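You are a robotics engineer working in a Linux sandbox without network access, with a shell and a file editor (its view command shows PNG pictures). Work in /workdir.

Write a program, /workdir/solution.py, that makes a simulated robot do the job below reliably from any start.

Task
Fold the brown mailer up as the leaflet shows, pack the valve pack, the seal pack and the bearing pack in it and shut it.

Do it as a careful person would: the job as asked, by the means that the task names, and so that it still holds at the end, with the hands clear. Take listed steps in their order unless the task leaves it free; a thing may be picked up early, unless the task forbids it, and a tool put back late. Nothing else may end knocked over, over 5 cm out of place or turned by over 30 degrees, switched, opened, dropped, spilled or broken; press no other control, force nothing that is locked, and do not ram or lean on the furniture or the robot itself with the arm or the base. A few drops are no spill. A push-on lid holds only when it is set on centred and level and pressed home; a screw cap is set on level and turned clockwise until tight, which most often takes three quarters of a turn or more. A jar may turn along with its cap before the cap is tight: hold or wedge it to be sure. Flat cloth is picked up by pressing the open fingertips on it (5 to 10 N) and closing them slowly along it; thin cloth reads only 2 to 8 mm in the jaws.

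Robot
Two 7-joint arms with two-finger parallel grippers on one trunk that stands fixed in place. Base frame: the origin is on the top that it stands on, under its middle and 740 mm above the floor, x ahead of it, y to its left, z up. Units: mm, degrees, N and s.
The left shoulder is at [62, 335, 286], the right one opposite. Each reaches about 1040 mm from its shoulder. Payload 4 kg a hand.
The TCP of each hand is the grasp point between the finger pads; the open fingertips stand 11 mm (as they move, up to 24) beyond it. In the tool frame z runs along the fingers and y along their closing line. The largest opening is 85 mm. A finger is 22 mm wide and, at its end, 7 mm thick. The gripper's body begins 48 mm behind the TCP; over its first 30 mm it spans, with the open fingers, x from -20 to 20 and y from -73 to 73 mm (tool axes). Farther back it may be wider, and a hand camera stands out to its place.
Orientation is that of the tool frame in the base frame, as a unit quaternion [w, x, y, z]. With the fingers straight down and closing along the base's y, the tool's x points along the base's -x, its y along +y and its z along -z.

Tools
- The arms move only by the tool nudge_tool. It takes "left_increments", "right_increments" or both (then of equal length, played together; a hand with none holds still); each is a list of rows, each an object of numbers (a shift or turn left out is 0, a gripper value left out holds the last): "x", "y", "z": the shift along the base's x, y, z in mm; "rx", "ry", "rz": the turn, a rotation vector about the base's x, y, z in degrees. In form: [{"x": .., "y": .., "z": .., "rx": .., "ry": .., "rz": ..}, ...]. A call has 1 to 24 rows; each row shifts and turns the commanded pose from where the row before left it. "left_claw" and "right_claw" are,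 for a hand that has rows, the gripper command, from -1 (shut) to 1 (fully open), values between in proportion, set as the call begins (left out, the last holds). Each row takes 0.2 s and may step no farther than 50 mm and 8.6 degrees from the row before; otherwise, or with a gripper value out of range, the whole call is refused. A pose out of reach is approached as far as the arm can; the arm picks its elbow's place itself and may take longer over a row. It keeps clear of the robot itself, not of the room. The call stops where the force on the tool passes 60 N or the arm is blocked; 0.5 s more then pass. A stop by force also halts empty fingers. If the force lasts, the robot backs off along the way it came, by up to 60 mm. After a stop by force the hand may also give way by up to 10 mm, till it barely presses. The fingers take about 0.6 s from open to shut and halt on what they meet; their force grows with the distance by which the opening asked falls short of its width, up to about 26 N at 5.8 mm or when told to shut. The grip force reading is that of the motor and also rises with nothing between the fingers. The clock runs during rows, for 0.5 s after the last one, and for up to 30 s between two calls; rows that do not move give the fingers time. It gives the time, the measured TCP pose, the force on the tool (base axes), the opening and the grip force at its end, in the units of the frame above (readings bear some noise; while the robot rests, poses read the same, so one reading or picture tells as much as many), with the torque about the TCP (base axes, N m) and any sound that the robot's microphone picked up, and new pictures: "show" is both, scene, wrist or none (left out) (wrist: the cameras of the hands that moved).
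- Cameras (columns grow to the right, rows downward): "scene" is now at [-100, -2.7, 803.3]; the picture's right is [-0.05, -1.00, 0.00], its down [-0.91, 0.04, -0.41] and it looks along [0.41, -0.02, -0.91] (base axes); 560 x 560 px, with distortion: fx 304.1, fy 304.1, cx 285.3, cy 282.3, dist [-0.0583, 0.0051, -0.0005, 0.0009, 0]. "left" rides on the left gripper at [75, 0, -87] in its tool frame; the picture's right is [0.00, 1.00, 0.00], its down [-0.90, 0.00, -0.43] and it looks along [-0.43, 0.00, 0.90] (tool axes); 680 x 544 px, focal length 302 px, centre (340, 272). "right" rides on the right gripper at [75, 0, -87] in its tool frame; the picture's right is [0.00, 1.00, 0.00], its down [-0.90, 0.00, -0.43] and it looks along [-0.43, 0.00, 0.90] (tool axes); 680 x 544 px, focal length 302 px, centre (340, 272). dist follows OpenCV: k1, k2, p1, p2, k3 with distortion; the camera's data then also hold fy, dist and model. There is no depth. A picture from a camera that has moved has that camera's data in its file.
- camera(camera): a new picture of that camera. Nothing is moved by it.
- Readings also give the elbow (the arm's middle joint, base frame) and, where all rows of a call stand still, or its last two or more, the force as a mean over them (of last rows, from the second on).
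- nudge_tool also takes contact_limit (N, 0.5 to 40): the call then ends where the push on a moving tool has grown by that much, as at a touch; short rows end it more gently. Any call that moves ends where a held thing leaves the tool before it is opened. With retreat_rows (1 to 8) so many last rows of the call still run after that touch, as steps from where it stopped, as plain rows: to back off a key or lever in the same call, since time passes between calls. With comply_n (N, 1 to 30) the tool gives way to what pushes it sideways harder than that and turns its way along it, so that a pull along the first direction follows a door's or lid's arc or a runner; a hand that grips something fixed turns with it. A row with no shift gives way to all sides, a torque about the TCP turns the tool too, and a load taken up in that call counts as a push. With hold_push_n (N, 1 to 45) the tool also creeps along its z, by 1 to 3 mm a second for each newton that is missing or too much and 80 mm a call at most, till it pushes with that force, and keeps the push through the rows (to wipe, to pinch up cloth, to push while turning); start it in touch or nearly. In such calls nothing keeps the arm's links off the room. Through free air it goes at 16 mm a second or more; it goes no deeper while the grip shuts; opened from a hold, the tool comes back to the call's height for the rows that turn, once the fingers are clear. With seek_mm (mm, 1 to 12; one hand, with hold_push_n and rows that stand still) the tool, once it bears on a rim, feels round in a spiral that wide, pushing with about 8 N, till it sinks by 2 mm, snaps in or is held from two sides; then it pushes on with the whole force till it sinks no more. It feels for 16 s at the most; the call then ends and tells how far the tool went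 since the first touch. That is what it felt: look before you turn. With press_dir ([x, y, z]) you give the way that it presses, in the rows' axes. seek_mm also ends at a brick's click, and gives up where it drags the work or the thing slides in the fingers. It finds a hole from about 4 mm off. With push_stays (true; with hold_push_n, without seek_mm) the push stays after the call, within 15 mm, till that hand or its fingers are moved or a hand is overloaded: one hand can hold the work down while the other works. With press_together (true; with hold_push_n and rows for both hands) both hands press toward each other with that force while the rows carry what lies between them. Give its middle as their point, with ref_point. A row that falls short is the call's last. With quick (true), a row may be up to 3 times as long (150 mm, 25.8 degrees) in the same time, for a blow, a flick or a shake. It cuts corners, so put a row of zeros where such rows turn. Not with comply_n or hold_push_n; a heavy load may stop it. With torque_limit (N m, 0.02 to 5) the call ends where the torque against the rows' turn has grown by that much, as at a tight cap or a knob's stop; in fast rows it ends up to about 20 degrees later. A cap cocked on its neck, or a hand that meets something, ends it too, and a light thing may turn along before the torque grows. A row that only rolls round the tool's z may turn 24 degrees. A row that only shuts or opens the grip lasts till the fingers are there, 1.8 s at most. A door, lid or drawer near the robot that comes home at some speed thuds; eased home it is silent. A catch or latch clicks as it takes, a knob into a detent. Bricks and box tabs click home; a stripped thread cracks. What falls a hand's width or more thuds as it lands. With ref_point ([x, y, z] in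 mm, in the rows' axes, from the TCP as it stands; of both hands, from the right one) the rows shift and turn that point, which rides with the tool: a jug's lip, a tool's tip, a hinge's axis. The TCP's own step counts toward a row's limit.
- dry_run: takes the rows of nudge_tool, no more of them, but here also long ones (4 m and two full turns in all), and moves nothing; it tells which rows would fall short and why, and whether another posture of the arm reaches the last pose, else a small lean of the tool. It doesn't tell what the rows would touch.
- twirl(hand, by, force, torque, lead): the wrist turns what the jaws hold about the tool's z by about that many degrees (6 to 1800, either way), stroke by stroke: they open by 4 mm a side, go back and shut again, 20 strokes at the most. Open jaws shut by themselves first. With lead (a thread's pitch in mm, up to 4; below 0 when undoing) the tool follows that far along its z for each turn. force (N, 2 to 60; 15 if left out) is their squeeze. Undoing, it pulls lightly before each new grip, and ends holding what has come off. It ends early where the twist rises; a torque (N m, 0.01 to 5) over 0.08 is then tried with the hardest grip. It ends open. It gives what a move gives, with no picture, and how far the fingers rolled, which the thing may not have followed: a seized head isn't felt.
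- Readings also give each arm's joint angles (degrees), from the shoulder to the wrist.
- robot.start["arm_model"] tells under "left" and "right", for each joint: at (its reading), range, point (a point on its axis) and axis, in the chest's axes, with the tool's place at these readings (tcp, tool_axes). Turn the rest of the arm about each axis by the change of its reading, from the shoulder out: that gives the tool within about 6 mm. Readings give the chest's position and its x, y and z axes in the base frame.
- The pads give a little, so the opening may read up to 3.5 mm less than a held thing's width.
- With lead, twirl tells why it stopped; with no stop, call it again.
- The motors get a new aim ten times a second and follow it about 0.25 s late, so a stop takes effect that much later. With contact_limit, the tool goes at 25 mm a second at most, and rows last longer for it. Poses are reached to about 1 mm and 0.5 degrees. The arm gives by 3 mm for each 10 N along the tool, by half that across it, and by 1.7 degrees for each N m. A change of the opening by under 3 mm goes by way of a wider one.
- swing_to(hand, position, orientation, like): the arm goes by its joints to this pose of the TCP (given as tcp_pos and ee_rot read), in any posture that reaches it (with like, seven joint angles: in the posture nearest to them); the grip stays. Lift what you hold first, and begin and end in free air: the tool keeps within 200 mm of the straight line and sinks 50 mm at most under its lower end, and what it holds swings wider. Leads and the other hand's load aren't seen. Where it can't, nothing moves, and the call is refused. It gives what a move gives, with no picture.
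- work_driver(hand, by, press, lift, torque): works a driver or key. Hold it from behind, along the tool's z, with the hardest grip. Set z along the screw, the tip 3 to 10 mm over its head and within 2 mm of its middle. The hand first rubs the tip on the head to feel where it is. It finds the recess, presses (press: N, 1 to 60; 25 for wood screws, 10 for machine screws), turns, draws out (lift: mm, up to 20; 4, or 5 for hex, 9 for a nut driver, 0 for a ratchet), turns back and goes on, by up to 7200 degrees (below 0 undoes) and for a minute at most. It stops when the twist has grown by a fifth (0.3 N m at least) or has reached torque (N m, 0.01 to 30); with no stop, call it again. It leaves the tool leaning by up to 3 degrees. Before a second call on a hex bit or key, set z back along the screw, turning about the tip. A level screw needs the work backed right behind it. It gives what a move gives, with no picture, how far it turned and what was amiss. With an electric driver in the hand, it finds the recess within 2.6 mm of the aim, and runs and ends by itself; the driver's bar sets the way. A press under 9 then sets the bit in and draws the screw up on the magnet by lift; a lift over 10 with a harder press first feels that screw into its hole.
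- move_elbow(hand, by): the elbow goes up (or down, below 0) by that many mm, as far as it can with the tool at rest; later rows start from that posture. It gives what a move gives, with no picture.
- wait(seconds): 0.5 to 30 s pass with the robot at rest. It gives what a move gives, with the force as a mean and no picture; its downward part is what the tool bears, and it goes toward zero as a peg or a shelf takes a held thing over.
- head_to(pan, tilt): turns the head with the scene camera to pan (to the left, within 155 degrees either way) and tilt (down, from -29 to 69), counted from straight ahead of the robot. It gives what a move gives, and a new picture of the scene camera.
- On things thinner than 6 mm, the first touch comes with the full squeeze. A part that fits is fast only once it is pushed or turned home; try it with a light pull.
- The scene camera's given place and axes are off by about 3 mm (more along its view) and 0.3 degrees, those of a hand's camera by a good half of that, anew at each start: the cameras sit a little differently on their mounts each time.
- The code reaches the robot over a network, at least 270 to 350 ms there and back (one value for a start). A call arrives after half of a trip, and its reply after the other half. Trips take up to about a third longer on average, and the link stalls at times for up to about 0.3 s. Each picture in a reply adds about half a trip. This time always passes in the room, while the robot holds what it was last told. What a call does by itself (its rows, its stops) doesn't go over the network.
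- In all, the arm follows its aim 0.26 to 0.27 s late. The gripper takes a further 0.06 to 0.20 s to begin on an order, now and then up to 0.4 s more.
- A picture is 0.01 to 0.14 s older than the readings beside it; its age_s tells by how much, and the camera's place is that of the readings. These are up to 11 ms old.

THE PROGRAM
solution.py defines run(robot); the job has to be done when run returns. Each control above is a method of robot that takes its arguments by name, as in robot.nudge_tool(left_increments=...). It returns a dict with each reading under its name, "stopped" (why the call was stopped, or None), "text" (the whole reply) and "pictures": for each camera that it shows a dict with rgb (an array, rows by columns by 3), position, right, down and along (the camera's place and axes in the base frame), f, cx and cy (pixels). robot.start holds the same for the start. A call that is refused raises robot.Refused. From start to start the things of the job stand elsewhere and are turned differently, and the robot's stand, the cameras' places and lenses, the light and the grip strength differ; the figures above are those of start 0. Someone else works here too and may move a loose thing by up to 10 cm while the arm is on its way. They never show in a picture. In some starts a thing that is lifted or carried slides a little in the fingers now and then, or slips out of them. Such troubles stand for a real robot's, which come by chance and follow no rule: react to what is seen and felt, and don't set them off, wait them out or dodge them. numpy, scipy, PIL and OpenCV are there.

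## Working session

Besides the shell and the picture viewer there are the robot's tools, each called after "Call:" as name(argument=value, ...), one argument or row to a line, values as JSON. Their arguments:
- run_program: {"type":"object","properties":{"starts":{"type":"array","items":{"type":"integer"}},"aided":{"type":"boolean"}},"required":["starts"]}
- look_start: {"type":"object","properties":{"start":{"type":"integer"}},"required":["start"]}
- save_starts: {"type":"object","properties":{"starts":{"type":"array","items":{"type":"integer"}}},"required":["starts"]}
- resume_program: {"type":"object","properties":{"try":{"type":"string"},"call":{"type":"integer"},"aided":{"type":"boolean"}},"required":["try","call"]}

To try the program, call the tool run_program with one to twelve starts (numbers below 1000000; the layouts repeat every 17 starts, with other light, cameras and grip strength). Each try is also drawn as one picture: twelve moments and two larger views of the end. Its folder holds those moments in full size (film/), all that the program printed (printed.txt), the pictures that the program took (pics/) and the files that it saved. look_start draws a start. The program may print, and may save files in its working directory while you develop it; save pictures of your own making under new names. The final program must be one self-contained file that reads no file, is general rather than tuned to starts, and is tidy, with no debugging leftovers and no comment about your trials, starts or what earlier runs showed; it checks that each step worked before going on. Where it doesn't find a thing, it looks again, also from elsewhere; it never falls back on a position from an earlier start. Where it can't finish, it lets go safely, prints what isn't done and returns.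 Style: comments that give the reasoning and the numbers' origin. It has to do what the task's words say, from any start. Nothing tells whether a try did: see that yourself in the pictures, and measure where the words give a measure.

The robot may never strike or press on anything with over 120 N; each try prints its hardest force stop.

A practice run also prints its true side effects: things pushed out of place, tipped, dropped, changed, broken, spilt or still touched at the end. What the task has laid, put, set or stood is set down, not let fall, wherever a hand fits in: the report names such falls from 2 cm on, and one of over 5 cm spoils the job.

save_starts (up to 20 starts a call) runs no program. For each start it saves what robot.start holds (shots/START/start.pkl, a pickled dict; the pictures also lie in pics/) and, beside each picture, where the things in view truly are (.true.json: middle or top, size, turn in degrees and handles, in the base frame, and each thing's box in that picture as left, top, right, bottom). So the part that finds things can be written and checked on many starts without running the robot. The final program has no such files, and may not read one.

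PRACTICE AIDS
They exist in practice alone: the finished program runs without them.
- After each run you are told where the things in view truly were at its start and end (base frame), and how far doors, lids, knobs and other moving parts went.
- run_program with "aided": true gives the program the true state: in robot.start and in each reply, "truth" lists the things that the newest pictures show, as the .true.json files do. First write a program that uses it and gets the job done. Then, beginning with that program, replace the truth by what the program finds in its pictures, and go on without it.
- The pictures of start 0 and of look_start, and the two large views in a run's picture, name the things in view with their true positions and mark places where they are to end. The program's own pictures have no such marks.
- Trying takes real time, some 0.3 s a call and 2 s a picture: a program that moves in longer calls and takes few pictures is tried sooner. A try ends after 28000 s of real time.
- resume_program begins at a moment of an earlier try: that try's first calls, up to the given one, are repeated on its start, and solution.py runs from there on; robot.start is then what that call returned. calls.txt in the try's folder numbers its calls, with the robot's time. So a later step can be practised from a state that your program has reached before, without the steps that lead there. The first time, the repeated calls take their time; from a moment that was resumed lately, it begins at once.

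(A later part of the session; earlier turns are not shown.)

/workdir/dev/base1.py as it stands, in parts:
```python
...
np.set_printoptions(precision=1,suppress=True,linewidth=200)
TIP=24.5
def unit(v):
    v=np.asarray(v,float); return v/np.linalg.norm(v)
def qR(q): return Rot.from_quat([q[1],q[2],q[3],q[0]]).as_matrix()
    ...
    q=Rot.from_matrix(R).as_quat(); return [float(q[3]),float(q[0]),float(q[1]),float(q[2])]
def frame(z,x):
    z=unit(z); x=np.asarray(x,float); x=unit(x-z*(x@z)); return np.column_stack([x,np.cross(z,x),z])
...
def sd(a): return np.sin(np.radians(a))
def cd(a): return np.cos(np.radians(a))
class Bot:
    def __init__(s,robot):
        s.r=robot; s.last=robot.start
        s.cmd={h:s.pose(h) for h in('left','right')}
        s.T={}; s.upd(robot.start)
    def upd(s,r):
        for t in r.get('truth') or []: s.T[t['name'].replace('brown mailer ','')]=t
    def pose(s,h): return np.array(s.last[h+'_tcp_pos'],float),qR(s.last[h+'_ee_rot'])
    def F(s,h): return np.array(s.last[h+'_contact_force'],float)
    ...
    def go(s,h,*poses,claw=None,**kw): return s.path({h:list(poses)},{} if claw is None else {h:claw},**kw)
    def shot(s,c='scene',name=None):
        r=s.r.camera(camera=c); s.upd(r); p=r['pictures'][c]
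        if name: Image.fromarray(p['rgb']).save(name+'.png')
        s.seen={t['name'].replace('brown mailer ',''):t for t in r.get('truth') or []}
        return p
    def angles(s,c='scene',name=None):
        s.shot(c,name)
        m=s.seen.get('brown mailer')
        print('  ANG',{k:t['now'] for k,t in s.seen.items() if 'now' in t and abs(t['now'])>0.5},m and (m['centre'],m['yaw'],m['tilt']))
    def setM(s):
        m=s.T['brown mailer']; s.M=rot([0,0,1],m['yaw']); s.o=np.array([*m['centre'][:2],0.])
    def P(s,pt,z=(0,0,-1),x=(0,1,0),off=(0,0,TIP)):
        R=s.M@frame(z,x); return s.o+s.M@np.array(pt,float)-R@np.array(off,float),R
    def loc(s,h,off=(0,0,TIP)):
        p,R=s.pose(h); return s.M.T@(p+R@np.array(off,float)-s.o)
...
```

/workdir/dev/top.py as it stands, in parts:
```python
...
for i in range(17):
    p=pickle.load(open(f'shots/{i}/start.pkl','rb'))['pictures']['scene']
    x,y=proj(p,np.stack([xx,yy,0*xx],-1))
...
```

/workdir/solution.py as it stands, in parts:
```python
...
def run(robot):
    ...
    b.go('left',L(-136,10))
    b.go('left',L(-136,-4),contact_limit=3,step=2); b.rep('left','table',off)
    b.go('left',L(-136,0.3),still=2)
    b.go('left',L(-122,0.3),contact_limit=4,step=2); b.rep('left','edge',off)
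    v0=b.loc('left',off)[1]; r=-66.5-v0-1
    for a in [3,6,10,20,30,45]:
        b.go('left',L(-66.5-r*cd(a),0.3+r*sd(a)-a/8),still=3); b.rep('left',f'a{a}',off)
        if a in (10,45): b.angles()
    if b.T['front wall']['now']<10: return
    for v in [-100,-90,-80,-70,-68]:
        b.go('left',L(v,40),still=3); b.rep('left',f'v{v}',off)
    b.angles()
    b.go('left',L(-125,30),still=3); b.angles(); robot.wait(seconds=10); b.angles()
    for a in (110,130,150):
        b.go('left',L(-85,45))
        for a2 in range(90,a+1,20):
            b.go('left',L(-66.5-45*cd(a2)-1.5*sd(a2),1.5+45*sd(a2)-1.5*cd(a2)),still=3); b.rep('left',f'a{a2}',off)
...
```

```bash
cd /workdir; cat dev/base1.py dev/kin.py > solution.py; cat >> solution.py <<'EOF'
def run(robot):
    b=Bot(robot); print(list(robot.start)); b.shot(); b.setM()
    b.go('right',b.cmd['right'],still=8,hold_push_n=20,push_stays=True); b.rep('right')
    off=(-11,0,TIP)
    L=lambda v,w:b.P((28,v,w),x=(0,-1,0),off=off)
    def rep(t): print(t,b.loc('left',off),b.M.T@b.F('left'),'R',b.loc('right'),b.M.T@b.F('right'))
    b.go('left',L(-135,10),L(-135,0.3)); rep('low')
    print(b.go('left',L(-124,0.3),contact_limit=4,step=1.5)); rep('edge')
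    v0=b.loc('left',off)[1]; r=-66.5-v0-1
    for a in [3,8,20,45]:
        b.go('left',*[L(-66.5-r*cd(a2),0.3+r*sd(a2)-a2/12) for a2 in np.linspace(a/2.3,a,3)]); rep(f'a{a}')
    b.angles()
    if b.T['front wall']['now']<10: return
    for v in [-90,-70]:
        b.go('left',L(v,40),still=3); rep(f'v{v}')
    b.angles()
    b.go('left',L(-125,30)); b.angles()
    for a in (110,130,150):
        b.go('left',*[L(-66.5-45*cd(a2)-1.5*sd(a2),1.5+45*sd(a2)-1.5*cd(a2)) for a2 in range(70,a+1,10)],still=3); rep(f'a{a}')
        b.angles()
        b.go('left',*[L(-66.5-45*cd(a2)-1.5*sd(a2),1.5+45*sd(a2)-1.5*cd(a2)) for a2 in range(a,89,-10)],L(-120,40)); b.angles()
    robot.wait(seconds=8); b.angles()
EOF
```

```text
(no output)
```

Call:
resume_program(
  try="008_start12",
  call=4,
  aided=true,
)

```text
start 12: the program ran to its end; ended at 33 s after 9 calls; force stops 0; side effects: spares mailer is still touched; picture: runs/009_start12/film.png
truly, at the start (base frame, mm): brown mailer middle [265.0, -62.0, 2.0], turned 105.0 degrees; valve pack middle [279.0, -392.0, 10.0], turned 102.0 degrees; brown mailer inside top [262.0, -63.0, 3.0], turned 105.0 degrees; seal pack middle [171.0, -310.0, 9.0], turned 112.0 degrees; bearing pack middle [71.0, 183.0, 9.0], turned 96.0 degrees; brown mailer left inner wall middle [320.0, -264.0, 2.0], turned to 0.0 degrees (shut 90.0, open 0.0); brown mailer front wall middle [360.0, -36.0, 2.0], turned to 0.0 degrees (shut 90.0, open 0.0); brown mailer left front ear middle [394.0, -167.0, 2.0], turned to -0.0 degrees (shut 90.0, open 0.0); brown mailer left wall top middle [311.0, -231.0, 2.0], turned to 0.0 degrees (shut 90.0, open 0.0); brown mailer left outer wall middle [302.0, -197.0, 2.0], turned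 to 0.0 degrees (shut 90.0, open 0.0); brown mailer right front ear middle [324.0, 93.0, 2.0], turned to -0.0 degrees (shut 90.0, open 0.0); brown mailer left back ear middle [207.0, -217.0, 2.0], turned to 0.0 degrees (shut 90.0, open 0.0)
truly, at the end (base frame, mm): brown mailer middle [265.0, -62.0, 2.0], turned 105.0 degrees; valve pack middle [279.0, -392.0, 10.0], turned 102.0 degrees; brown mailer inside top [262.0, -63.0, 3.0], turned 105.0 degrees; seal pack middle [171.0, -310.0, 9.0], turned 112.0 degrees; bearing pack middle [71.0, 183.0, 9.0], turned 96.0 degrees; brown mailer back wall middle [171.0, -87.0, 2.0], turned to 0.0 degrees (shut 90.0, open 0.0); brown mailer front wall middle [360.0, -36.0, 2.0], turned to 0.6 degrees (shut 90.0, open 0.0); brown mailer right back ear middle [137.0, 43.0, 2.0], turned to 0.0 degrees (shut 90.0, open 0.0); brown mailer right outer wall middle [229.0, 74.0, 2.0], turned to 0.0 degrees (shut 90.0, open 0.0); brown mailer right front ear middle [324.0, 94.0, 2.0], turned to 0.0 degrees (shut 90.0, open 0.0); brown mailer lid middle [78.0, -112.0, 2.0], turned to -0.0 degrees (shut 90.0, open 0.0); brown mailer right wall top middle [220.0, 107.0, 2.0], turned to -0.0 degrees (shut 90.0, open 0.0); brown mailer left back ear middle [207.0, -217.0, 2.0], turned to 0.0 degrees (shut 90.0, open 0.0); brown mailer left outer wall middle [302.0, -197.0, 2.0], turned to 0.0 degrees (shut 90.0, open 0.0); brown mailer left front ear middle [394.0, -167.0, 2.0], turned to -0.0 degrees (shut 90.0, open 0.0); brown mailer right lid wing middle [45.0, 4.0, 2.0], turned to 0.0 degrees (shut 90.0, open 0.0)
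truly, parts that move: brown mailer left inner wall turns from 90 (shut) to 0 (open) degrees: 0 at the start, 0 to 0 on the way, 0 at the end; brown mailer front wall turns from 90 (shut) to 0 (open) degrees: 0 at the start, 0 to 4.7 on the way, 0.6 at the end; brown mailer left front ear turns from 90 (shut) to 0 (open) degrees: -0 at the start, -0 to -0 on the way, -0 at the end; brown mailer left wall top turns from 90 (shut) to 0 (open) degrees: 0 at the start, 0 to 0 on the way, -0 at the end; brown mailer left outer wall turns from 90 (shut) to 0 (open) degrees: 0 at the start, 0 to 0 on the way, 0 at the end; brown mailer right front ear turns from 90 (shut) to 0 (open) degrees: -0 at the start, -0 to -0 on the way, 0 at the end; brown mailer left back ear turns from 90 (shut) to 0 (open) degrees: 0 at the start, 0 to 0 on the way, 0 at the end; brown mailer right outer wall turns from 90 (shut) to 0 (open) degrees: 0 at the start, 0 to 0 on the way, 0 at the end
['stopped', 'text', 'time_s', 'left_tcp_pos', 'left_ee_rot', 'left_contact_force', 'left_torque', 'left_gripper_width', 'left_gripper_force', 'left_joint angles', 'left_elbow', 'right_tcp_pos', 'right_ee_rot', 'right_contact_force', 'right_torque', 'right_gripper_width', 'right_gripper_force', 'right_joint angles', 'right_elbow', "right joints allow a turn about the tool's z of", 'chest position', 'chest axes', 'head pan, tilt', 'stopped in row 5 (right hand)', 'truth', 'pictures', 'arm_model']
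 right at [28.4 45.3  2.2] F [-2.6  2.3 19.3] w 0.2 []
low [  28.4 -135.1   -0.7] [ 0.4 -0.6  0. ] R [28.4 45.3  2.2] [-2.3  1.9 19. ]
stopped in row 8 (left hand): the force on the tool changed by as much as was asked; the commanded pose now lies on the row's line, as far along as the tool got
edge [  27.7 -129.9    1. ] [-0.5 -0.3  0.2] R [28.5 45.2  2.2] [-2.8  2.  18.3]
a3 [  28.3 -129.7    2.5] [ 0.1 -2.1  1.1] R [28.5 45.2  2.2] [-3.6  2.1 19.2]
a8 [  28.2 -129.3    7.8] [ 0.5 -2.1 -1.3] R [28.5 45.2  2.2] [-2.3  2.5 19.4]
a20 [  28.2 -124.6   19.8] [-0.6  0.8  1. ] R [28.5 45.2  2.2] [-2.5  2.8 19.1]
a45 [  28.3 -110.7   40.7] [-0.5  0.5 -0.5] R [28.5 45.2  2.2] [-2.8  3.  19.1]
  ANG {'front wall': 0.6} ([265.0, -62.0, 2.0], 105.0, 0)
```

```bash
cd /workdir; cat dev/base1.py dev/kin.py > solution.py; cat >> solution.py <<'EOF'
def run(robot):
    b=Bot(robot); b.upd(robot.start); b.shot(); b.setM()
    b.go('right',b.cmd['right'],still=4,hold_push_n=25,push_stays=True); b.rep('right')
    off=(-11,0,23.9)
    L=lambda v,w:b.P((28,v,w),x=(0,-1,0),off=off)
    def rep(t): print(t,b.loc('left',off),b.M.T@b.F('left'),'R',b.M.T@b.F('right'))
    for comp in (3,5):
        b.go('left',L(-135,30),L(-135,5),L(-135,-0.8)); rep('low')
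        b.go('left',L(-124,-0.8),contact_limit=4,step=1.5); rep('edge')
        v0=b.loc('left',off)[1]; r=-66.5-v0-comp
        b.go('left',L(v0+comp,-0.8)); rep('in')
        a0=0
        for a in [8,20,45]:
            b.go('left',*[L(-66.5-r*cd(a2),-0.8+r*sd(a2)-a2/12) for a2 in np.linspace(a0,a,5)[1:]]); rep(f'a{a}'); a0=a
        b.angles()
        if b.T['front wall']['now']>10: break
    else: return
    for v in [-90,-70]:
        b.go('left',L(v,40),still=3); rep(f'v{v}')
    b.angles()
    b.go('left',L(-125,30)); b.angles()
    for a in (110,130,150):
        b.go('left',*[L(-66.5-45*cd(a2)-1.5*sd(a2),1.5+45*sd(a2)-1.5*cd(a2)) for a2 in range(70,a+1,10)],still=3); rep(f'a{a}')
        b.angles()
        b.go('left',*[L(-66.5-45*cd(a2)-1.5*sd(a2),1.5+45*sd(a2)-1.5*cd(a2)) for a2 in range(a,89,-10)],L(-120,40)); b.angles()
    robot.wait(seconds=8); b.angles()
EOF
```

```text
(no output)
```

Call:
resume_program(
  try="008_start12",
  call=4,
  aided=true,
)

```text
start 12: the program ran to its end; ended at 42 s after 16 calls; force stops 0; side effects: spares mailer is still touched; picture: runs/010_start12/film.png
truly, at the start (base frame, mm): brown mailer middle [265.0, -62.0, 2.0], turned 105.0 degrees; valve pack middle [279.0, -392.0, 10.0], turned 102.0 degrees; brown mailer inside top [262.0, -63.0, 3.0], turned 105.0 degrees; seal pack middle [171.0, -310.0, 9.0], turned 112.0 degrees; bearing pack middle [71.0, 183.0, 9.0], turned 96.0 degrees; brown mailer left inner wall middle [320.0, -264.0, 2.0], turned to 0.0 degrees (shut 90.0, open 0.0); brown mailer front wall middle [360.0, -36.0, 2.0], turned to 0.0 degrees (shut 90.0, open 0.0); brown mailer left front ear middle [394.0, -167.0, 2.0], turned to -0.0 degrees (shut 90.0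, open 0.0); brown mailer left wall top middle [311.0, -231.0, 2.0], turned to 0.0 degrees (shut 90.0, open 0.0); brown mailer left outer wall middle [302.0, -197.0, 2.0], turned to 0.0 degrees (shut 90.0, open 0.0); brown mailer right front ear middle [324.0, 93.0, 2.0], turned to -0.0 degrees (shut 90.0, open 0.0); brown mailer left back ear middle [207.0, -217.0, 2.0], turned to 0.0 degrees (shut 90.0, open 0.0)
truly, at the end (base frame, mm): brown mailer middle [265.0, -62.0, 2.0], turned 105.0 degrees; valve pack middle [279.0, -392.0, 10.0], turned 102.0 degrees; brown mailer inside top [262.0, -63.0, 3.0], turned 105.0 degrees; seal pack middle [171.0, -310.0, 9.0], turned 112.0 degrees; bearing pack middle [71.0, 183.0, 9.0], turned 96.0 degrees; brown mailer back wall middle [171.0, -87.0, 2.0], turned to 0.0 degrees (shut 90.0, open 0.0); brown mailer front wall middle [360.0, -36.0, 2.0], turned to 1.0 degrees (shut 90.0, open 0.0); brown mailer right back ear middle [137.0, 44.0, 2.0], turned to 0.0 degrees (shut 90.0, open 0.0); brown mailer right outer wall middle [229.0, 74.0, 2.0], turned to 0.0 degrees (shut 90.0, open 0.0); brown mailer right front ear middle [324.0, 94.0, 2.0], turned to 0.0 degrees (shut 90.0, open 0.0); brown mailer lid middle [78.0, -112.0, 2.0], turned to -0.0 degrees (shut 90.0, open 0.0); brown mailer right wall top middle [220.0, 107.0, 2.0], turned to -0.0 degrees (shut 90.0, open 0.0); brown mailer left back ear middle [207.0, -217.0, 2.0], turned to 0.0 degrees (shut 90.0, open 0.0); brown mailer left front ear middle [394.0, -167.0, 2.0], turned to -0.0 degrees (shut 90.0, open 0.0); brown mailer left outer wall middle [302.0, -197.0, 2.0], turned to 0.0 degrees (shut 90.0, open 0.0); brown mailer right lid wing middle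 [45.0, 4.0, 2.0], turned to 0.0 degrees (shut 90.0, open 0.0)
truly, parts that move: brown mailer left inner wall turns from 90 (shut) to 0 (open) degrees: 0 at the start, 0 to 0 on the way, 0 at the end; brown mailer front wall turns from 90 (shut) to 0 (open) degrees: 0 at the start, 0 to 3.2 on the way, 1 at the end; brown mailer left front ear turns from 90 (shut) to 0 (open) degrees: -0 at the start, -0 to -0 on the way, -0 at the end; brown mailer left wall top turns from 90 (shut) to 0 (open) degrees: 0 at the start, 0 to 0 on the way, -0 at the end; brown mailer left outer wall turns from 90 (shut) to 0 (open) degrees: 0 at the start, 0 to 0 on the way, 0 at the end; brown mailer right front ear turns from 90 (shut) to 0 (open) degrees: -0 at the start, -0 to -0 on the way, 0 at the end; brown mailer left back ear turns from 90 (shut) to 0 (open) degrees: 0 at the start, 0 to 0 on the way, 0 at the end; brown mailer right outer wall turns from 90 (shut) to 0 (open) degrees: 0 at the start, 0 to 0 on the way, 0 at the end
 right at [28.4 45.3  2.2] F [-3.2  2.9 24.6] w 0.2 []
low [  27.6 -134.9   -0.1] [1.3 0.3 4.4] R [-3.   2.5 24.4]
edge [  27.2 -132.2    0.1] [ 0.2 -0.1  0.7] R [-3.1  2.7 24.9]
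in [  28.1 -131.3   -0. ] [-0.6 -2.6  3.9] R [-2.8  2.3 23.9]
a8 [  28.  -129.2    6.6] [-0.1  1.1  1.6] R [-2.6  3.1 24.3]
a20 [  28.2 -125.5   18.3] [-0.3  0.7  0. ] R [-2.6  2.  25.2]
a45 [  28.8 -111.4   39.5] [ 1.  -0.7  0.5] R [-3.6  2.3 25. ]
  ANG {'front wall': 1.3} ([265.0, -62.0, 2.0], 105.0, 0)
low [  29.3 -136.1    0.1] [ 0.2 -0.4  2.8] R [-2.9  2.7 25. ]
edge [  29.  -132.5    0.1] [0.1 2.2 4.1] R [-3.3  2.3 24.3]
in [  27.8 -131.    -0. ] [ 1.4 -0.4  4.9] R [-1.7  2.7 25.1]
a8 [  27.9 -129.9    4.5] [-0.3 -2.5 -1. ] R [-2.6  3.3 24.4]
a20 [  27.8 -124.8   16.7] [ 0.8 -0.2  0. ] R [-3.2  2.7 25.3]
a45 [  27.7 -111.1   37. ] [ 0.6 -0.2  0.1] R [-3.5  3.7 24.5]
  ANG {'front wall': 1.0} ([265.0, -62.0, 2.0], 105.0, 0)
```

```bash
cd /workdir; python3 - <<'EOF'
s=open('solution.py').read()
s=s.replace("L(-135,5),L(-135,-0.8))","L(-135,5),L(-135,1.))").replace("L(-124,-0.8),contact_limit=4","L(-124,1.),contact_limit=3")
s=s.replace("b.go('left',L(v0+comp,-0.8))","b.go('left',L(v0-.5,-0.5),L(v0-.5,-0.5),L(v0+comp,-0.5))").replace("-0.8+r*sd","-0.5+r*sd")
open('solution.py','w').write(s)
EOF
```

```text
(no output)
```

Call:
resume_program(
  try="008_start12",
  call=4,
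  aided=true,
)

```text
start 12: the program ran to its end; ended at 66 s after 28 calls; force stops 0; side effects: spares mailer is still touched; picture: runs/011_start12/film.png
truly, at the start (base frame, mm): brown mailer middle [265.0, -62.0, 2.0], turned 105.0 degrees; valve pack middle [279.0, -392.0, 10.0], turned 102.0 degrees; brown mailer inside top [262.0, -63.0, 3.0], turned 105.0 degrees; seal pack middle [171.0, -310.0, 9.0], turned 112.0 degrees; bearing pack middle [71.0, 183.0, 9.0], turned 96.0 degrees; brown mailer left inner wall middle [320.0, -264.0, 2.0], turned to 0.0 degrees (shut 90.0, open 0.0); brown mailer front wall middle [360.0, -36.0, 2.0], turned to 0.0 degrees (shut 90.0, open 0.0); brown mailer left front ear middle [394.0, -167.0, 2.0], turned to -0.0 degrees (shut 90.0, open 0.0); brown mailer left wall top middle [311.0, -231.0, 2.0], turned to 0.0 degrees (shut 90.0, open 0.0); brown mailer left outer wall middle [302.0, -197.0, 2.0], turned to 0.0 degrees (shut 90.0, open 0.0); brown mailer right front ear middle [324.0, 93.0, 2.0], turned to -0.0 degrees (shut 90.0, open 0.0); brown mailer left back ear middle [207.0, -217.0, 2.0], turned to 0.0 degrees (shut 90.0, open 0.0)
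truly, at the end (base frame, mm): brown mailer middle [265.0, -61.0, 2.0], turned 105.0 degrees; valve pack middle [279.0, -392.0, 10.0], turned 102.0 degrees; brown mailer inside top [261.0, -62.0, 3.0], turned 105.0 degrees; seal pack middle [171.0, -310.0, 9.0], turned 112.0 degrees; bearing pack middle [71.0, 183.0, 9.0], turned 96.0 degrees; brown mailer back wall middle [170.0, -87.0, 2.0], turned to 0.0 degrees (shut 90.0, open 0.0); brown mailer front wall middle [337.0, -42.0, 32.0], turned to 75.5 degrees (shut 90.0, open 0.0); brown mailer right back ear middle [137.0, 44.0, 2.0], turned to 0.1 degrees (shut 90.0, open 0.0); brown mailer right outer wall middle [229.0, 74.0, 2.0], turned to 0.1 degrees (shut 90.0, open 0.0); brown mailer right front ear middle [302.0, 88.0, 31.0], turned to -1.1 degrees (shut 90.0, open 0.0); brown mailer lid middle [77.0, -112.0, 2.0], turned to -0.0 degrees (shut 90.0, open 0.0); brown mailer right wall top middle [220.0, 107.0, 2.0], turned to -0.0 degrees (shut 90.0, open 0.0); brown mailer left back ear middle [207.0, -217.0, 2.0], turned to 0.0 degrees (shut 90.0, open 0.0); brown mailer left outer wall middle [302.0, -197.0, 2.0], turned to 0.1 degrees (shut 90.0, open 0.0); brown mailer right lid wing middle [45.0, 4.0, 2.0], turned to 0.0 degrees (shut 90.0, open 0.0); brown mailer left front ear middle [372.0, -172.0, 31.0], turned to -1.1 degrees (shut 90.0, open 0.0)
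truly, parts that move: brown mailer left inner wall turns from 90 (shut) to 0 (open) degrees: 0 at the start, 0 to 0 on the way, 0 at the end; brown mailer front wall turns from 90 (shut) to 0 (open) degrees: 0 at the start, 0 to 136 on the way, 75.5 at the end; brown mailer left front ear turns from 90 (shut) to 0 (open) degrees: -0 at the start, -2.9 to -0 on the way, -1.1 at the end; brown mailer left wall top turns from 90 (shut) to 0 (open) degrees: 0 at the start, 0 to 0 on the way, -0 at the end; brown mailer left outer wall turns from 90 (shut) to 0 (open) degrees: 0 at the start, 0 to 0.2 on the way, 0.1 at the end; brown mailer right front ear turns from 90 (shut) to 0 (open) degrees: -0 at the start, -2.9 to -0 on the way, -1.1 at the end; brown mailer left back ear turns from 90 (shut) to 0 (open) degrees: 0 at the start, 0 to 0 on the way, 0 at the end; brown mailer right outer wall turns from 90 (shut) to 0 (open) degrees: 0 at the start, 0 to 0.3 on the way, 0.1 at the end
 right at [28.4 45.3  2.2] F [-3.2  2.9 24.6] w 0.2 []
low [  28.  -134.8   -0.1] [ 0.4 -0.5  0. ] R [-3.   2.5 24.5]
edge [  27.6 -129.9    1.4] [ 0.2 -1.2  0.1] R [-3.1  2.7 24.8]
in [  28.6 -129.9   -0.1] [ 0.5 -5.4  1.9] R [-2.8  2.3 23.8]
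a8 [  28.6 -129.4    5.9] [ 0.1 -4.1 -1.9] R [-3.   3.1 24.8]
a20 [  28.6 -127.8   17. ] [-0.8 -7.7 -2.2] R [-3.4  3.  26.4]
a45 [  28.9 -116.6   39.3] [ 1.5 -8.7  1.4] R [-2.7  3.  25.6]
  ANG {'front wall': 39.0} ([265.0, -62.0, 2.0], 105.0, 0)
v-90 [ 27.8 -93.   41.1] [-0.3 -5.2  1.5] R [-2.9  3.2 24.1]
v-70 [ 28.2 -71.3  40.6] [-0.5 -2.8  0.1] R [-2.3  2.4 25.2]
  ANG {'front wall': 87.1} ([265.0, -62.0, 2.0], 105.0, 0)
  ANG {'front wall': 44.8} ([265.0, -62.0, 2.0], 105.0, 0)
a110 [ 27.7 -55.7  45.3] [-0.2 -3.4  1.3] R [-2.3  2.9 24.6]
  ANG {'front wall': 106.3} ([265.0, -62.0, 2.0], 105.0, 0)
  ANG {'front wall': 56.1} ([265.0, -62.0, 2.0], 105.0, 0)
a130 [ 28.  -39.9  36.7] [ 0.1 -4.1  1.4] R [-3.6  3.7 24.9]
  ANG {'front wall': 129.0} ([265.0, -62.0, 2.0], 105.0, 0)
  ANG {'front wall': 69.1} ([265.0, -62.0, 2.0], 105.0, 0)
a150 [ 27.9 -35.5  33.4] [ 0.3 -4.3  3.8] R [-2.7  3.7 24.3]
  ANG {'front wall': 136.0, 'right front ear': -2.9, 'left front ear': -2.9} ([265.0, -62.0, 2.0], 105.0, 0)
  ANG {'front wall': 75.5, 'right front ear': -1.1, 'left front ear': -1.1} ([265.0, -62.0, 2.0], 105.0, 0)
  ANG {'front wall': 75.5, 'right front ear': -1.1, 'left front ear': -1.1} ([265.0, -61.0, 2.0], 105.0, 0)
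```

```bash
cd /workdir
cat > dev/core.py <<'EOF'
import itertools

import cv2
import numpy as np
from scipy.spatial.transform import Rotation

HANDS = ("left", "right")
OTHER = {"left": "right", "right": "left"}
U, V, W = np.eye(3)


# ---------------------------------------------------------------- geometry

def sin(deg):
    return np.sin(np.radians(deg))


def cos(deg):
    return np.cos(np.radians(deg))


def unit(v):
    v = np.asarray(v, float)
    return v / np.linalg.norm(v)


def turn(axis, deg):
    """Rotation matrix about a unit axis (Rodrigues)."""
    x, y, z = axis
    k = np.array([[0, -z, y], [z, 0, -x], [-y, x, 0]], float)
    return np.eye(3) + sin(deg) * k + (1 - cos(deg)) * k @ k


def frame(z, x):
    """Tool axes with the fingers along z and the camera's side toward x."""
    z = unit(z)
    x = unit(np.asarray(x, float) - z * (z @ x))
    return np.column_stack([x, np.cross(z, x), z])


def heading(deg):
    return np.array([cos(deg), sin(deg), 0.0])


def wrap(deg):
    return (deg + 180) % 360 - 180


def between(a, b, t):
    """The pose (place, axes) at share t of the way from pose a to pose b."""
    step = Rotation.from_matrix(b[1] @ a[1].T).as_rotvec()
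    return a[0] + t * (b[0] - a[0]), Rotation.from_rotvec(t * step).as_matrix() @ a[1]


def gap(a, b):
    """Shift (mm) and turn (degrees) from pose a to pose b."""
    c = (np.trace(b[1] @ a[1].T) - 1) / 2
    return np.linalg.norm(b[0] - a[0]), np.degrees(np.arccos(np.clip(c, -1, 1)))


def refine(poses, mm, deg):
    """The same path with no step over mm or deg."""
    out = [poses[0]]
    for a, b in zip(poses, poses[1:]):
        shift, angle = gap(a, b)
        n = int(max(1, np.ceil(shift / mm), np.ceil(angle / deg)))
        out += [between(a, b, k / n) for k in range(1, n)] + [b]
    return out


# -------------------------------------------------------------- the mailer
# Mailer frame: origin under the floor's middle, u along the floor, v toward
# the lid, w up. Outlines are those of the flat blank in mm, measured in
# rectified hand-camera pictures. The card is 3 mm thick and bends about its
# middle layer.

CARD = 3.0
HINGE_W = CARD / 2
FLOOR_U, FLOOR_V = 108.0, 66.5
WALL_U, FRONT_V, BACK_V = 105.3, 129.5, 129.2
OUTER_U, TOP_U, INNER_U = 171.7, 178.0, 239.0
LID_U, LID_V, WING_U, TUCK_V = 97.0, 259.0, 150.7, 315.5


def mirrored(half):
    return half + [(-u, v) for u, v in half[::-1]]


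def make_panels():
    """name: (parent, point on the crease, axis that folds it inward, outline)."""
    panels = {
        "floor": (None, None, None, mirrored([(FLOOR_U, -FLOOR_V), (FLOOR_U, FLOOR_V)])),
        "front": ("floor", (0, -FLOOR_V), -U, mirrored(
            [(4, -120.3), (8.5, -124), (10, -FRONT_V), (WALL_U, -FRONT_V), (WALL_U, -FLOOR_V)])),
        "back": ("floor", (0, FLOOR_V), U, mirrored([(WALL_U, FLOOR_V), (WALL_U, BACK_V)])),
        "lid": ("back", (0, BACK_V), U, mirrored([(LID_U, BACK_V), (LID_U, LID_V)])),
        "tuck": ("lid", (0, LID_V), U, mirrored(
            [(92.5, LID_V), (92.5, 298), (90, 306.5), (84, 313), (76, TUCK_V)])),
    }
    ear = [(WALL_U, 70.3), (163.5, 70.3), (167.3, 74), (167.3, 111.5), (143, 124.5), (WALL_U, 127.3)]
    tabs = [(INNER_U, 22.5), (242, 24.5), (242, 45.5), (INNER_U, 47.5)]
    inner = [(INNER_U, 60.7), (TOP_U, 63.2)]
    sides = {
        "front ear": ("front", WALL_U, [(u, -v) for u, v in ear]),
        "back ear": ("back", WALL_U, ear),
        "outer": ("floor", FLOOR_U, [(FLOOR_U, -67.5), (OUTER_U, -67.5), (OUTER_U, 67.5), (FLOOR_U, 67.5)]),
        "top": ("outer", OUTER_U, [(OUTER_U, -63.3), (TOP_U, -63.3), (TOP_U, 63.3), (OUTER_U, 63.3)]),
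        "inner": ("top", TOP_U, [(u, -v) for u, v in (tabs + inner)[::-1]] + tabs + inner),
        "wing": ("lid", LID_U, [(LID_U, 131.5), (110, 135), (125, 146), (138, 162), (WING_U, 186),
                                (WING_U, 233.5), (LID_U, 251.5)]),
    }
    for s in (1, -1):
        for name, (parent, at, outline) in sides.items():
            parent = parent if parent in panels else (parent, s)
            panels[name, s] = (parent, (s * at, 0), -s * V, [(s * u, v) for u, v in outline])
    return panels


def fill(outline, pitch):
    """Points on a flat outline and inside it, about pitch apart, in the middle layer."""
    ring = np.array(outline, np.float32)
    points = [a + (b - a) * t for a, b in zip(ring, np.roll(ring, -1, 0))
              for t in np.arange(0, 1, 1 / np.ceil(np.linalg.norm(b - a) / pitch))]
    low, high = ring.min(0), ring.max(0)
    points += [(u, v) for u in np.arange(low[0], high[0], pitch) for v in np.arange(low[1], high[1], pitch)
               if cv2.pointPolygonTest(ring, (float(u), float(v)), True) > pitch / 2]
    return np.column_stack([np.array(points), np.full(len(points), HINGE_W)])


PANELS = make_panels()
PANEL_POINTS = {name: fill(panel[3], 10) for name, panel in PANELS.items()}


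class Mailer:
    """Where the mailer lies and how far each crease is folded (degrees)."""

    def __init__(self, x, y, yaw, folds=None):
        self.x, self.y, self.yaw = x, y, yaw
        self.origin = np.array([x, y, 0.0])
        self.axes = turn(W, yaw)
        self.folds = {name: 0.0 for name in PANELS} | (folds or {})
        self.placed = {}

    def folded(self, folds):
        return Mailer(self.x, self.y, self.yaw, self.folds | folds)

    def moved(self, x, y, yaw):
        return Mailer(x, y, yaw, self.folds)

    def panel(self, name):
        """Turn and shift that take a point of the flat blank to the mailer frame."""
        if name not in self.placed:
            parent, at, axis, _ = PANELS[name]
            if parent is None:
                self.placed[name] = np.eye(3), np.zeros(3)
            else:
                axes, shift = self.panel(parent)
                fold, at = turn(axis, self.folds[name]), np.array([*at, HINGE_W])
                self.placed[name] = axes @ fold, shift + axes @ (at - fold @ at)
        return self.placed[name]

    def on(self, name, flat):
        axes, shift = self.panel(name)
        return np.asarray(flat, float) @ axes.T + shift

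    def to_base(self, points):
        return np.asarray(points, float) @ self.axes.T + self.origin

    def from_base(self, points):
        return (np.asarray(points, float) - self.origin) @ self.axes

    def pose(self, point, axes, part):
        """The TCP pose that puts a part of the tool, with these axes, on a point (mailer frame)."""
        axes = self.axes @ axes
        return self.to_base(point) - axes @ np.asarray(part, float), axes

    def cloud(self, without=()):
        return self.to_base(np.vstack([self.on(n, p) for n, p in PANEL_POINTS.items() if n not in without]))


# ---------------------------------------------------------------- the robot

PAD_X, PAD_T = 11.0, 7.0


def reach(opening):
    """How far the fingertips stand beyond the TCP: the pads ride on a 57.5 mm link."""
    return np.sqrt(57.5 ** 2 - (opening / 2 - 5.5) ** 2) - 33.3


TIP = reach(0)


def hand_boxes(opening):
    """The hand as boxes (middles, half sizes) in the tool frame, measured in pictures of it."""
    y, z, out = opening / 2, reach(opening), opening / 85
    boxes = [(-20, 20, -42, 42, -104, -48), (-38, 38, -38, 38, -160, -103), (-57, -30, -20, 20, -121, -83),
             (62, 101, -22, 22, -117, -80), (35, 85, -46, 46, -175, -135), (35, 70, -8, 8, -128, -100)]
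    for x, y0, y1, z0, z1 in [(PAD_X, y, y + PAD_T, z - 37, z), (PAD_X, y, y + 13, z - 40, z - 6),
                              (14, y, y + 22, z - 44, z - 25), (15, y, y + 33, z - 58, z - 42),
                              (20, y * 0.6, 48 + 28 * out, z - 76, z - 58),
                              (20, 0, 64 + 10 * out, -78 - 15 * out, z - 76)]:
        boxes += [(-x, x, y0, y1, z0, z1), (-x, x, -y1, -y0, z0, z1)]
    boxes = np.array(boxes, float)
    return (boxes[:, ::2] + boxes[:, 1::2]) / 2, (boxes[:, 1::2] - boxes[:, ::2]) / 2


CORNERS = np.array(list(itertools.product((-1, 1), repeat=3)), float)


def hand_corners(pose, opening):
    middles, halves = hand_boxes(opening)
    return (middles[:, None] + halves[:, None] * CORNERS).reshape(-1, 3) @ pose[1].T + pose[0]


def hand_gap(pose, opening, points, fingers=True):
    """Least distance from the hand (with or without its last 40 mm) to the points, up to 40."""
    middles, halves = hand_boxes(opening)
    if not fingers:
        keep = middles[:, 2] + halves[:, 2] < reach(opening) - 30
        middles, halves = middles[keep], halves[keep]
    local = (points - pose[0]) @ pose[1]
    local = local[(np.abs(local - (20, 0, -75)) < (120, 115, 140)).all(1)]
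    if not len(local):
        return 40.0
    beyond = np.abs(local[:, None] - middles) - halves
    return min(40.0, (np.linalg.norm(np.maximum(beyond, 0), axis=2) + np.minimum(beyond.max(2), 0)).min())


class Arm:
    """One arm as a shoulder, elbow and wrist with the elbow kept up; good to a few degrees."""
    RADIUS = 46.0

    def __init__(self, start, hand):
        model = start["arm_model"][hand]
        chest, origin = np.array(start["chest axes"]).T, np.array(start["chest position"])
        point = np.array(model["point"]) @ chest.T + origin
        self.shoulder = np.array([*point[0, :2], point[1, 2]])
        self.upper = np.linalg.norm(point[3] - point[1])
        self.fore = np.linalg.norm(point[5] - point[3])
        self.tool = np.linalg.norm(np.array(model["tcp"]) - model["point"][5])
        self.limits = np.array(model["range"], float)
        # The two arms are mirror images, so their roll joints count opposite ways.
        self.sense = np.sign(model["axis"][0][2])
        self.signs = np.array([self.sense, 1, -self.sense, 1, -self.sense, 1, -self.sense])

    def joints(self, pose):
        """Joint angles, elbow and wrist for a TCP pose; None if it is out of reach."""
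        wrist = pose[0] - self.tool * pose[1][:, 2]
        way = wrist - self.shoulder
        far = np.linalg.norm(way)
        c = (far ** 2 - self.upper ** 2 - self.fore ** 2) / (2 * self.upper * self.fore)
        if abs(c) >= 1:
            return None
        bend = np.degrees(np.arccos(c))
        swing = np.degrees(np.arctan2(way[1], way[0]))
        lean = np.degrees(np.arccos(way[2] / far) - np.arctan2(self.fore * sin(bend), self.upper + self.fore * c))
        m = (turn(W, swing) @ turn(V, lean + bend)).T @ pose[1]
        rest = np.degrees([np.arctan2(m[1, 2], m[0, 2]), np.arccos(np.clip(m[2, 2], -1, 1)),
                           np.arctan2(-m[2, 1], m[2, 0])])
        elbow = self.shoulder + self.upper * (sin(lean) * heading(swing) + cos(lean) * W)
        return np.array([swing, lean, 0, bend, *rest]) * self.signs, elbow, wrist

    def pose(self, joints):
        q = joints * self.signs
        upper = turn(W, q[0]) @ turn(V, q[1])
        fore = upper @ turn(W, q[2]) @ turn(V, q[3])
        axes = fore @ turn(W, q[4]) @ turn(V, q[5]) @ turn(W, q[6] + 180)
        return self.shoulder + self.upper * upper[:, 2] + self.fore * fore[:, 2] + self.tool * axes[:, 2], axes

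    def slack(self, q):
        """Degrees to the nearest joint limit or to a straight elbow or wrist, where the arm locks."""
        limits = np.minimum(q - self.limits[:, 0], self.limits[:, 1] - q) * (1, 1, 1, 2, 1, 1, 0.5)
        return min(limits.min(), q[3] - 12, q[5] - 8)

    def balls(self, pose, opening, elbow, wrist):
        """The whole arm as balls (x, y, z, radius)."""
        back = pose[0] - 150 * pose[1][:, 2]
        links = [np.linspace(a, b, n, endpoint=False) for a, b, n in
                 [(self.shoulder * (1, 1, 0.1), self.shoulder, 6), (self.shoulder, elbow, 10),
                  (elbow, wrist, 9), (wrist, back, 6)]]
        links = np.column_stack([np.vstack(links), np.full(31, self.RADIUS)])
        links[[6, 16], 3] = 65
        y, z = opening / 2, reach(opening)
        hand = np.array([(0, 0, -150, 42), (0, 0, -120, 42), (0, 0, -75, 32), (-44, 0, -102, 26),
                         (82, 0, -98, 28), (60, 24, -155, 30), (60, -24, -155, 30)]
                        + [(0, s * a, b, r) for s in (1, -1) for a, b, r in
                           [(48 + y / 4, -68, 24), (y + 16, z - 52, 21), (y + 6, z - 26, 14), (y + 4, z - 8, 13)]], float)
        hand[:, :3] = hand[:, :3] @ pose[1].T + pose[0]
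        return np.vstack([links, hand])


def ball_gap(a, b):
    return (np.linalg.norm(a[:, None, :3] - b[:, :3], axis=2) - a[:, None, 3] - b[:, 3]).min()


# The head's post: a foot 50 mm round the origin and a rod that leans back.
POST = np.array([(0, 0, 30, 55), (10, 0, 90, 50)] + [(-15 - z / 12, 0, z, 28) for z in range(130, 800, 35)], float)
EOF
python3 - <<'EOF'
import pickle
exec(open('dev/core.py').read())
np.set_printoptions(precision=1,suppress=True,linewidth=200)
exec(open('dev/base1.py').read().split('class Bot')[0].replace('TIP=24.5','').replace('def frame','def frame_').replace('def unit','def unit_'))
s0=pickle.load(open('shots/0/start.pkl','rb'))
print(TIP,reach(85),sum(len(p) for p in PANEL_POINTS.values()))
for i in (3,5,10,13,15,16):
  s=pickle.load(open(f'shots/{i}/start.pkl','rb'))
  for h in HANDS:
    a=Arm(s0,h); P=(np.array(s[h+'_tcp_pos']),qR(s[h+'_ee_rot'])); q=np.array(s[h+'_joint angles'])
    print(h,q,a.joints(P)[0],gap(a.pose(q),P),gap(a.pose(a.joints(P)[0]),P))
EOF
```

```text
23.936352085016743 10.71420225336363 1845
left [ -28.    22.2   14.5   88.4   -5.8   70.1 -136.6] [ -37.9   22.2    0.    88.     0.    69.8 -142.1] (np.float64(3.4859396099598436), np.float64(0.060399555488388164)) (np.float64(8.038873388460929e-14), np.float64(0.0))
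right [ 45.2  23.9  -2.9  85.9   1.2  70.2 131.8] [ 47.3  23.8  -0.   86.1  -0.   70.1 132.7] (np.float64(1.0779563772551075), np.float64(0.07973407462664692)) (np.float64(1.6949088094799781e-13), np.float64(0.0))
left [  30.    21.4   67.3   98.2  -20.5   74.2 -138.4] [ -18.4   13.3    0.    96.7    0.    70.  -161.6] (np.float64(13.743877572938851), np.float64(0.028693168313845916)) (np.float64(1.6077746776921858e-13), np.float64(0.0))
right [ 47.5  23.6  -0.3  82.5   0.1  73.9 132.2] [ 47.8  23.6  -0.   82.6  -0.   73.8 132.2] (np.float64(0.9178341400965111), np.float64(0.02417296228405365)) (np.float64(2.4490543551698474e-13), np.float64(1.2074182697257333e-06))
left [ 53.7  26.3   5.3  77.7  -2.4  76.1 131.7] [ 50.5  26.4   0.   77.6   0.   76.  129.5] (np.float64(1.7818918838107072), np.float64(0.07184600452380463)) (np.float64(8.038873388460929e-14), np.float64(0.0))
right [ -13.5   28.7   28.5   84.8  -14.1   70.1 -136.1] [ -31.5   27.4   -0.    84.    -0.    68.6 -148.5] (np.float64(6.1302353605720175), np.float64(0.048587294714684)) (np.float64(1.302446348448666e-13), np.float64(0.0))
left [ -20.8   25.    23.8   84.1  -10.3   73.  -134.4] [ -36.2   24.3    0.    83.5    0.    72.2 -143.8] (np.float64(5.402977968894101), np.float64(0.06437774755500951)) (np.float64(1.797546735911271e-13), np.float64(0.0))
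right [ 47.2  23.8   0.6  87.5  -0.3  68.7 133.5] [ 46.9  23.8  -0.   87.5  -0.   68.7 133.1] (np.float64(0.9919650138127948), np.float64(0.05628390673965474)) (np.float64(1.5600620708125256e-13), np.float64(0.0))
left [  -3.1   18.7   35.9   83.4  -11.    81.4 -140.8] [ -28.2   17.2    0.    82.5    0.    80.3 -151.8] (np.float64(7.450248882892245), np.float64(0.04637813783911897)) (np.float64(1.1368683772161603e-13), np.float64(0.0))
right [ 49.   22.4   1.4  73.   -0.5  84.5 132.3] [ 48.3  22.3  -0.   73.2   0.   84.3 131.7] (np.float64(1.6520342650873243), np.float64(0.07479450468945252)) (np.float64(5.728578676879116e-14), np.float64(0.0))
left [ 51.   24.9   3.1  80.2  -1.4  74.9 132.2] [ 49.2  24.9   0.   80.2   0.   74.8 130.8] (np.float64(1.5473427443093886), np.float64(0.06394371410043909)) (np.float64(1.530555893832145e-13), np.float64(0.0))
right [ -20.9   13.    20.2  105.1   -5.    62.8 -137.1] [ -37.1   12.9   -0.   104.6   -0.    62.5 -142.9] (np.float64(4.764303921651104), np.float64(0.04042640496912065)) (np.float64(1.4210854715202004e-13), np.float64(0.0))
```

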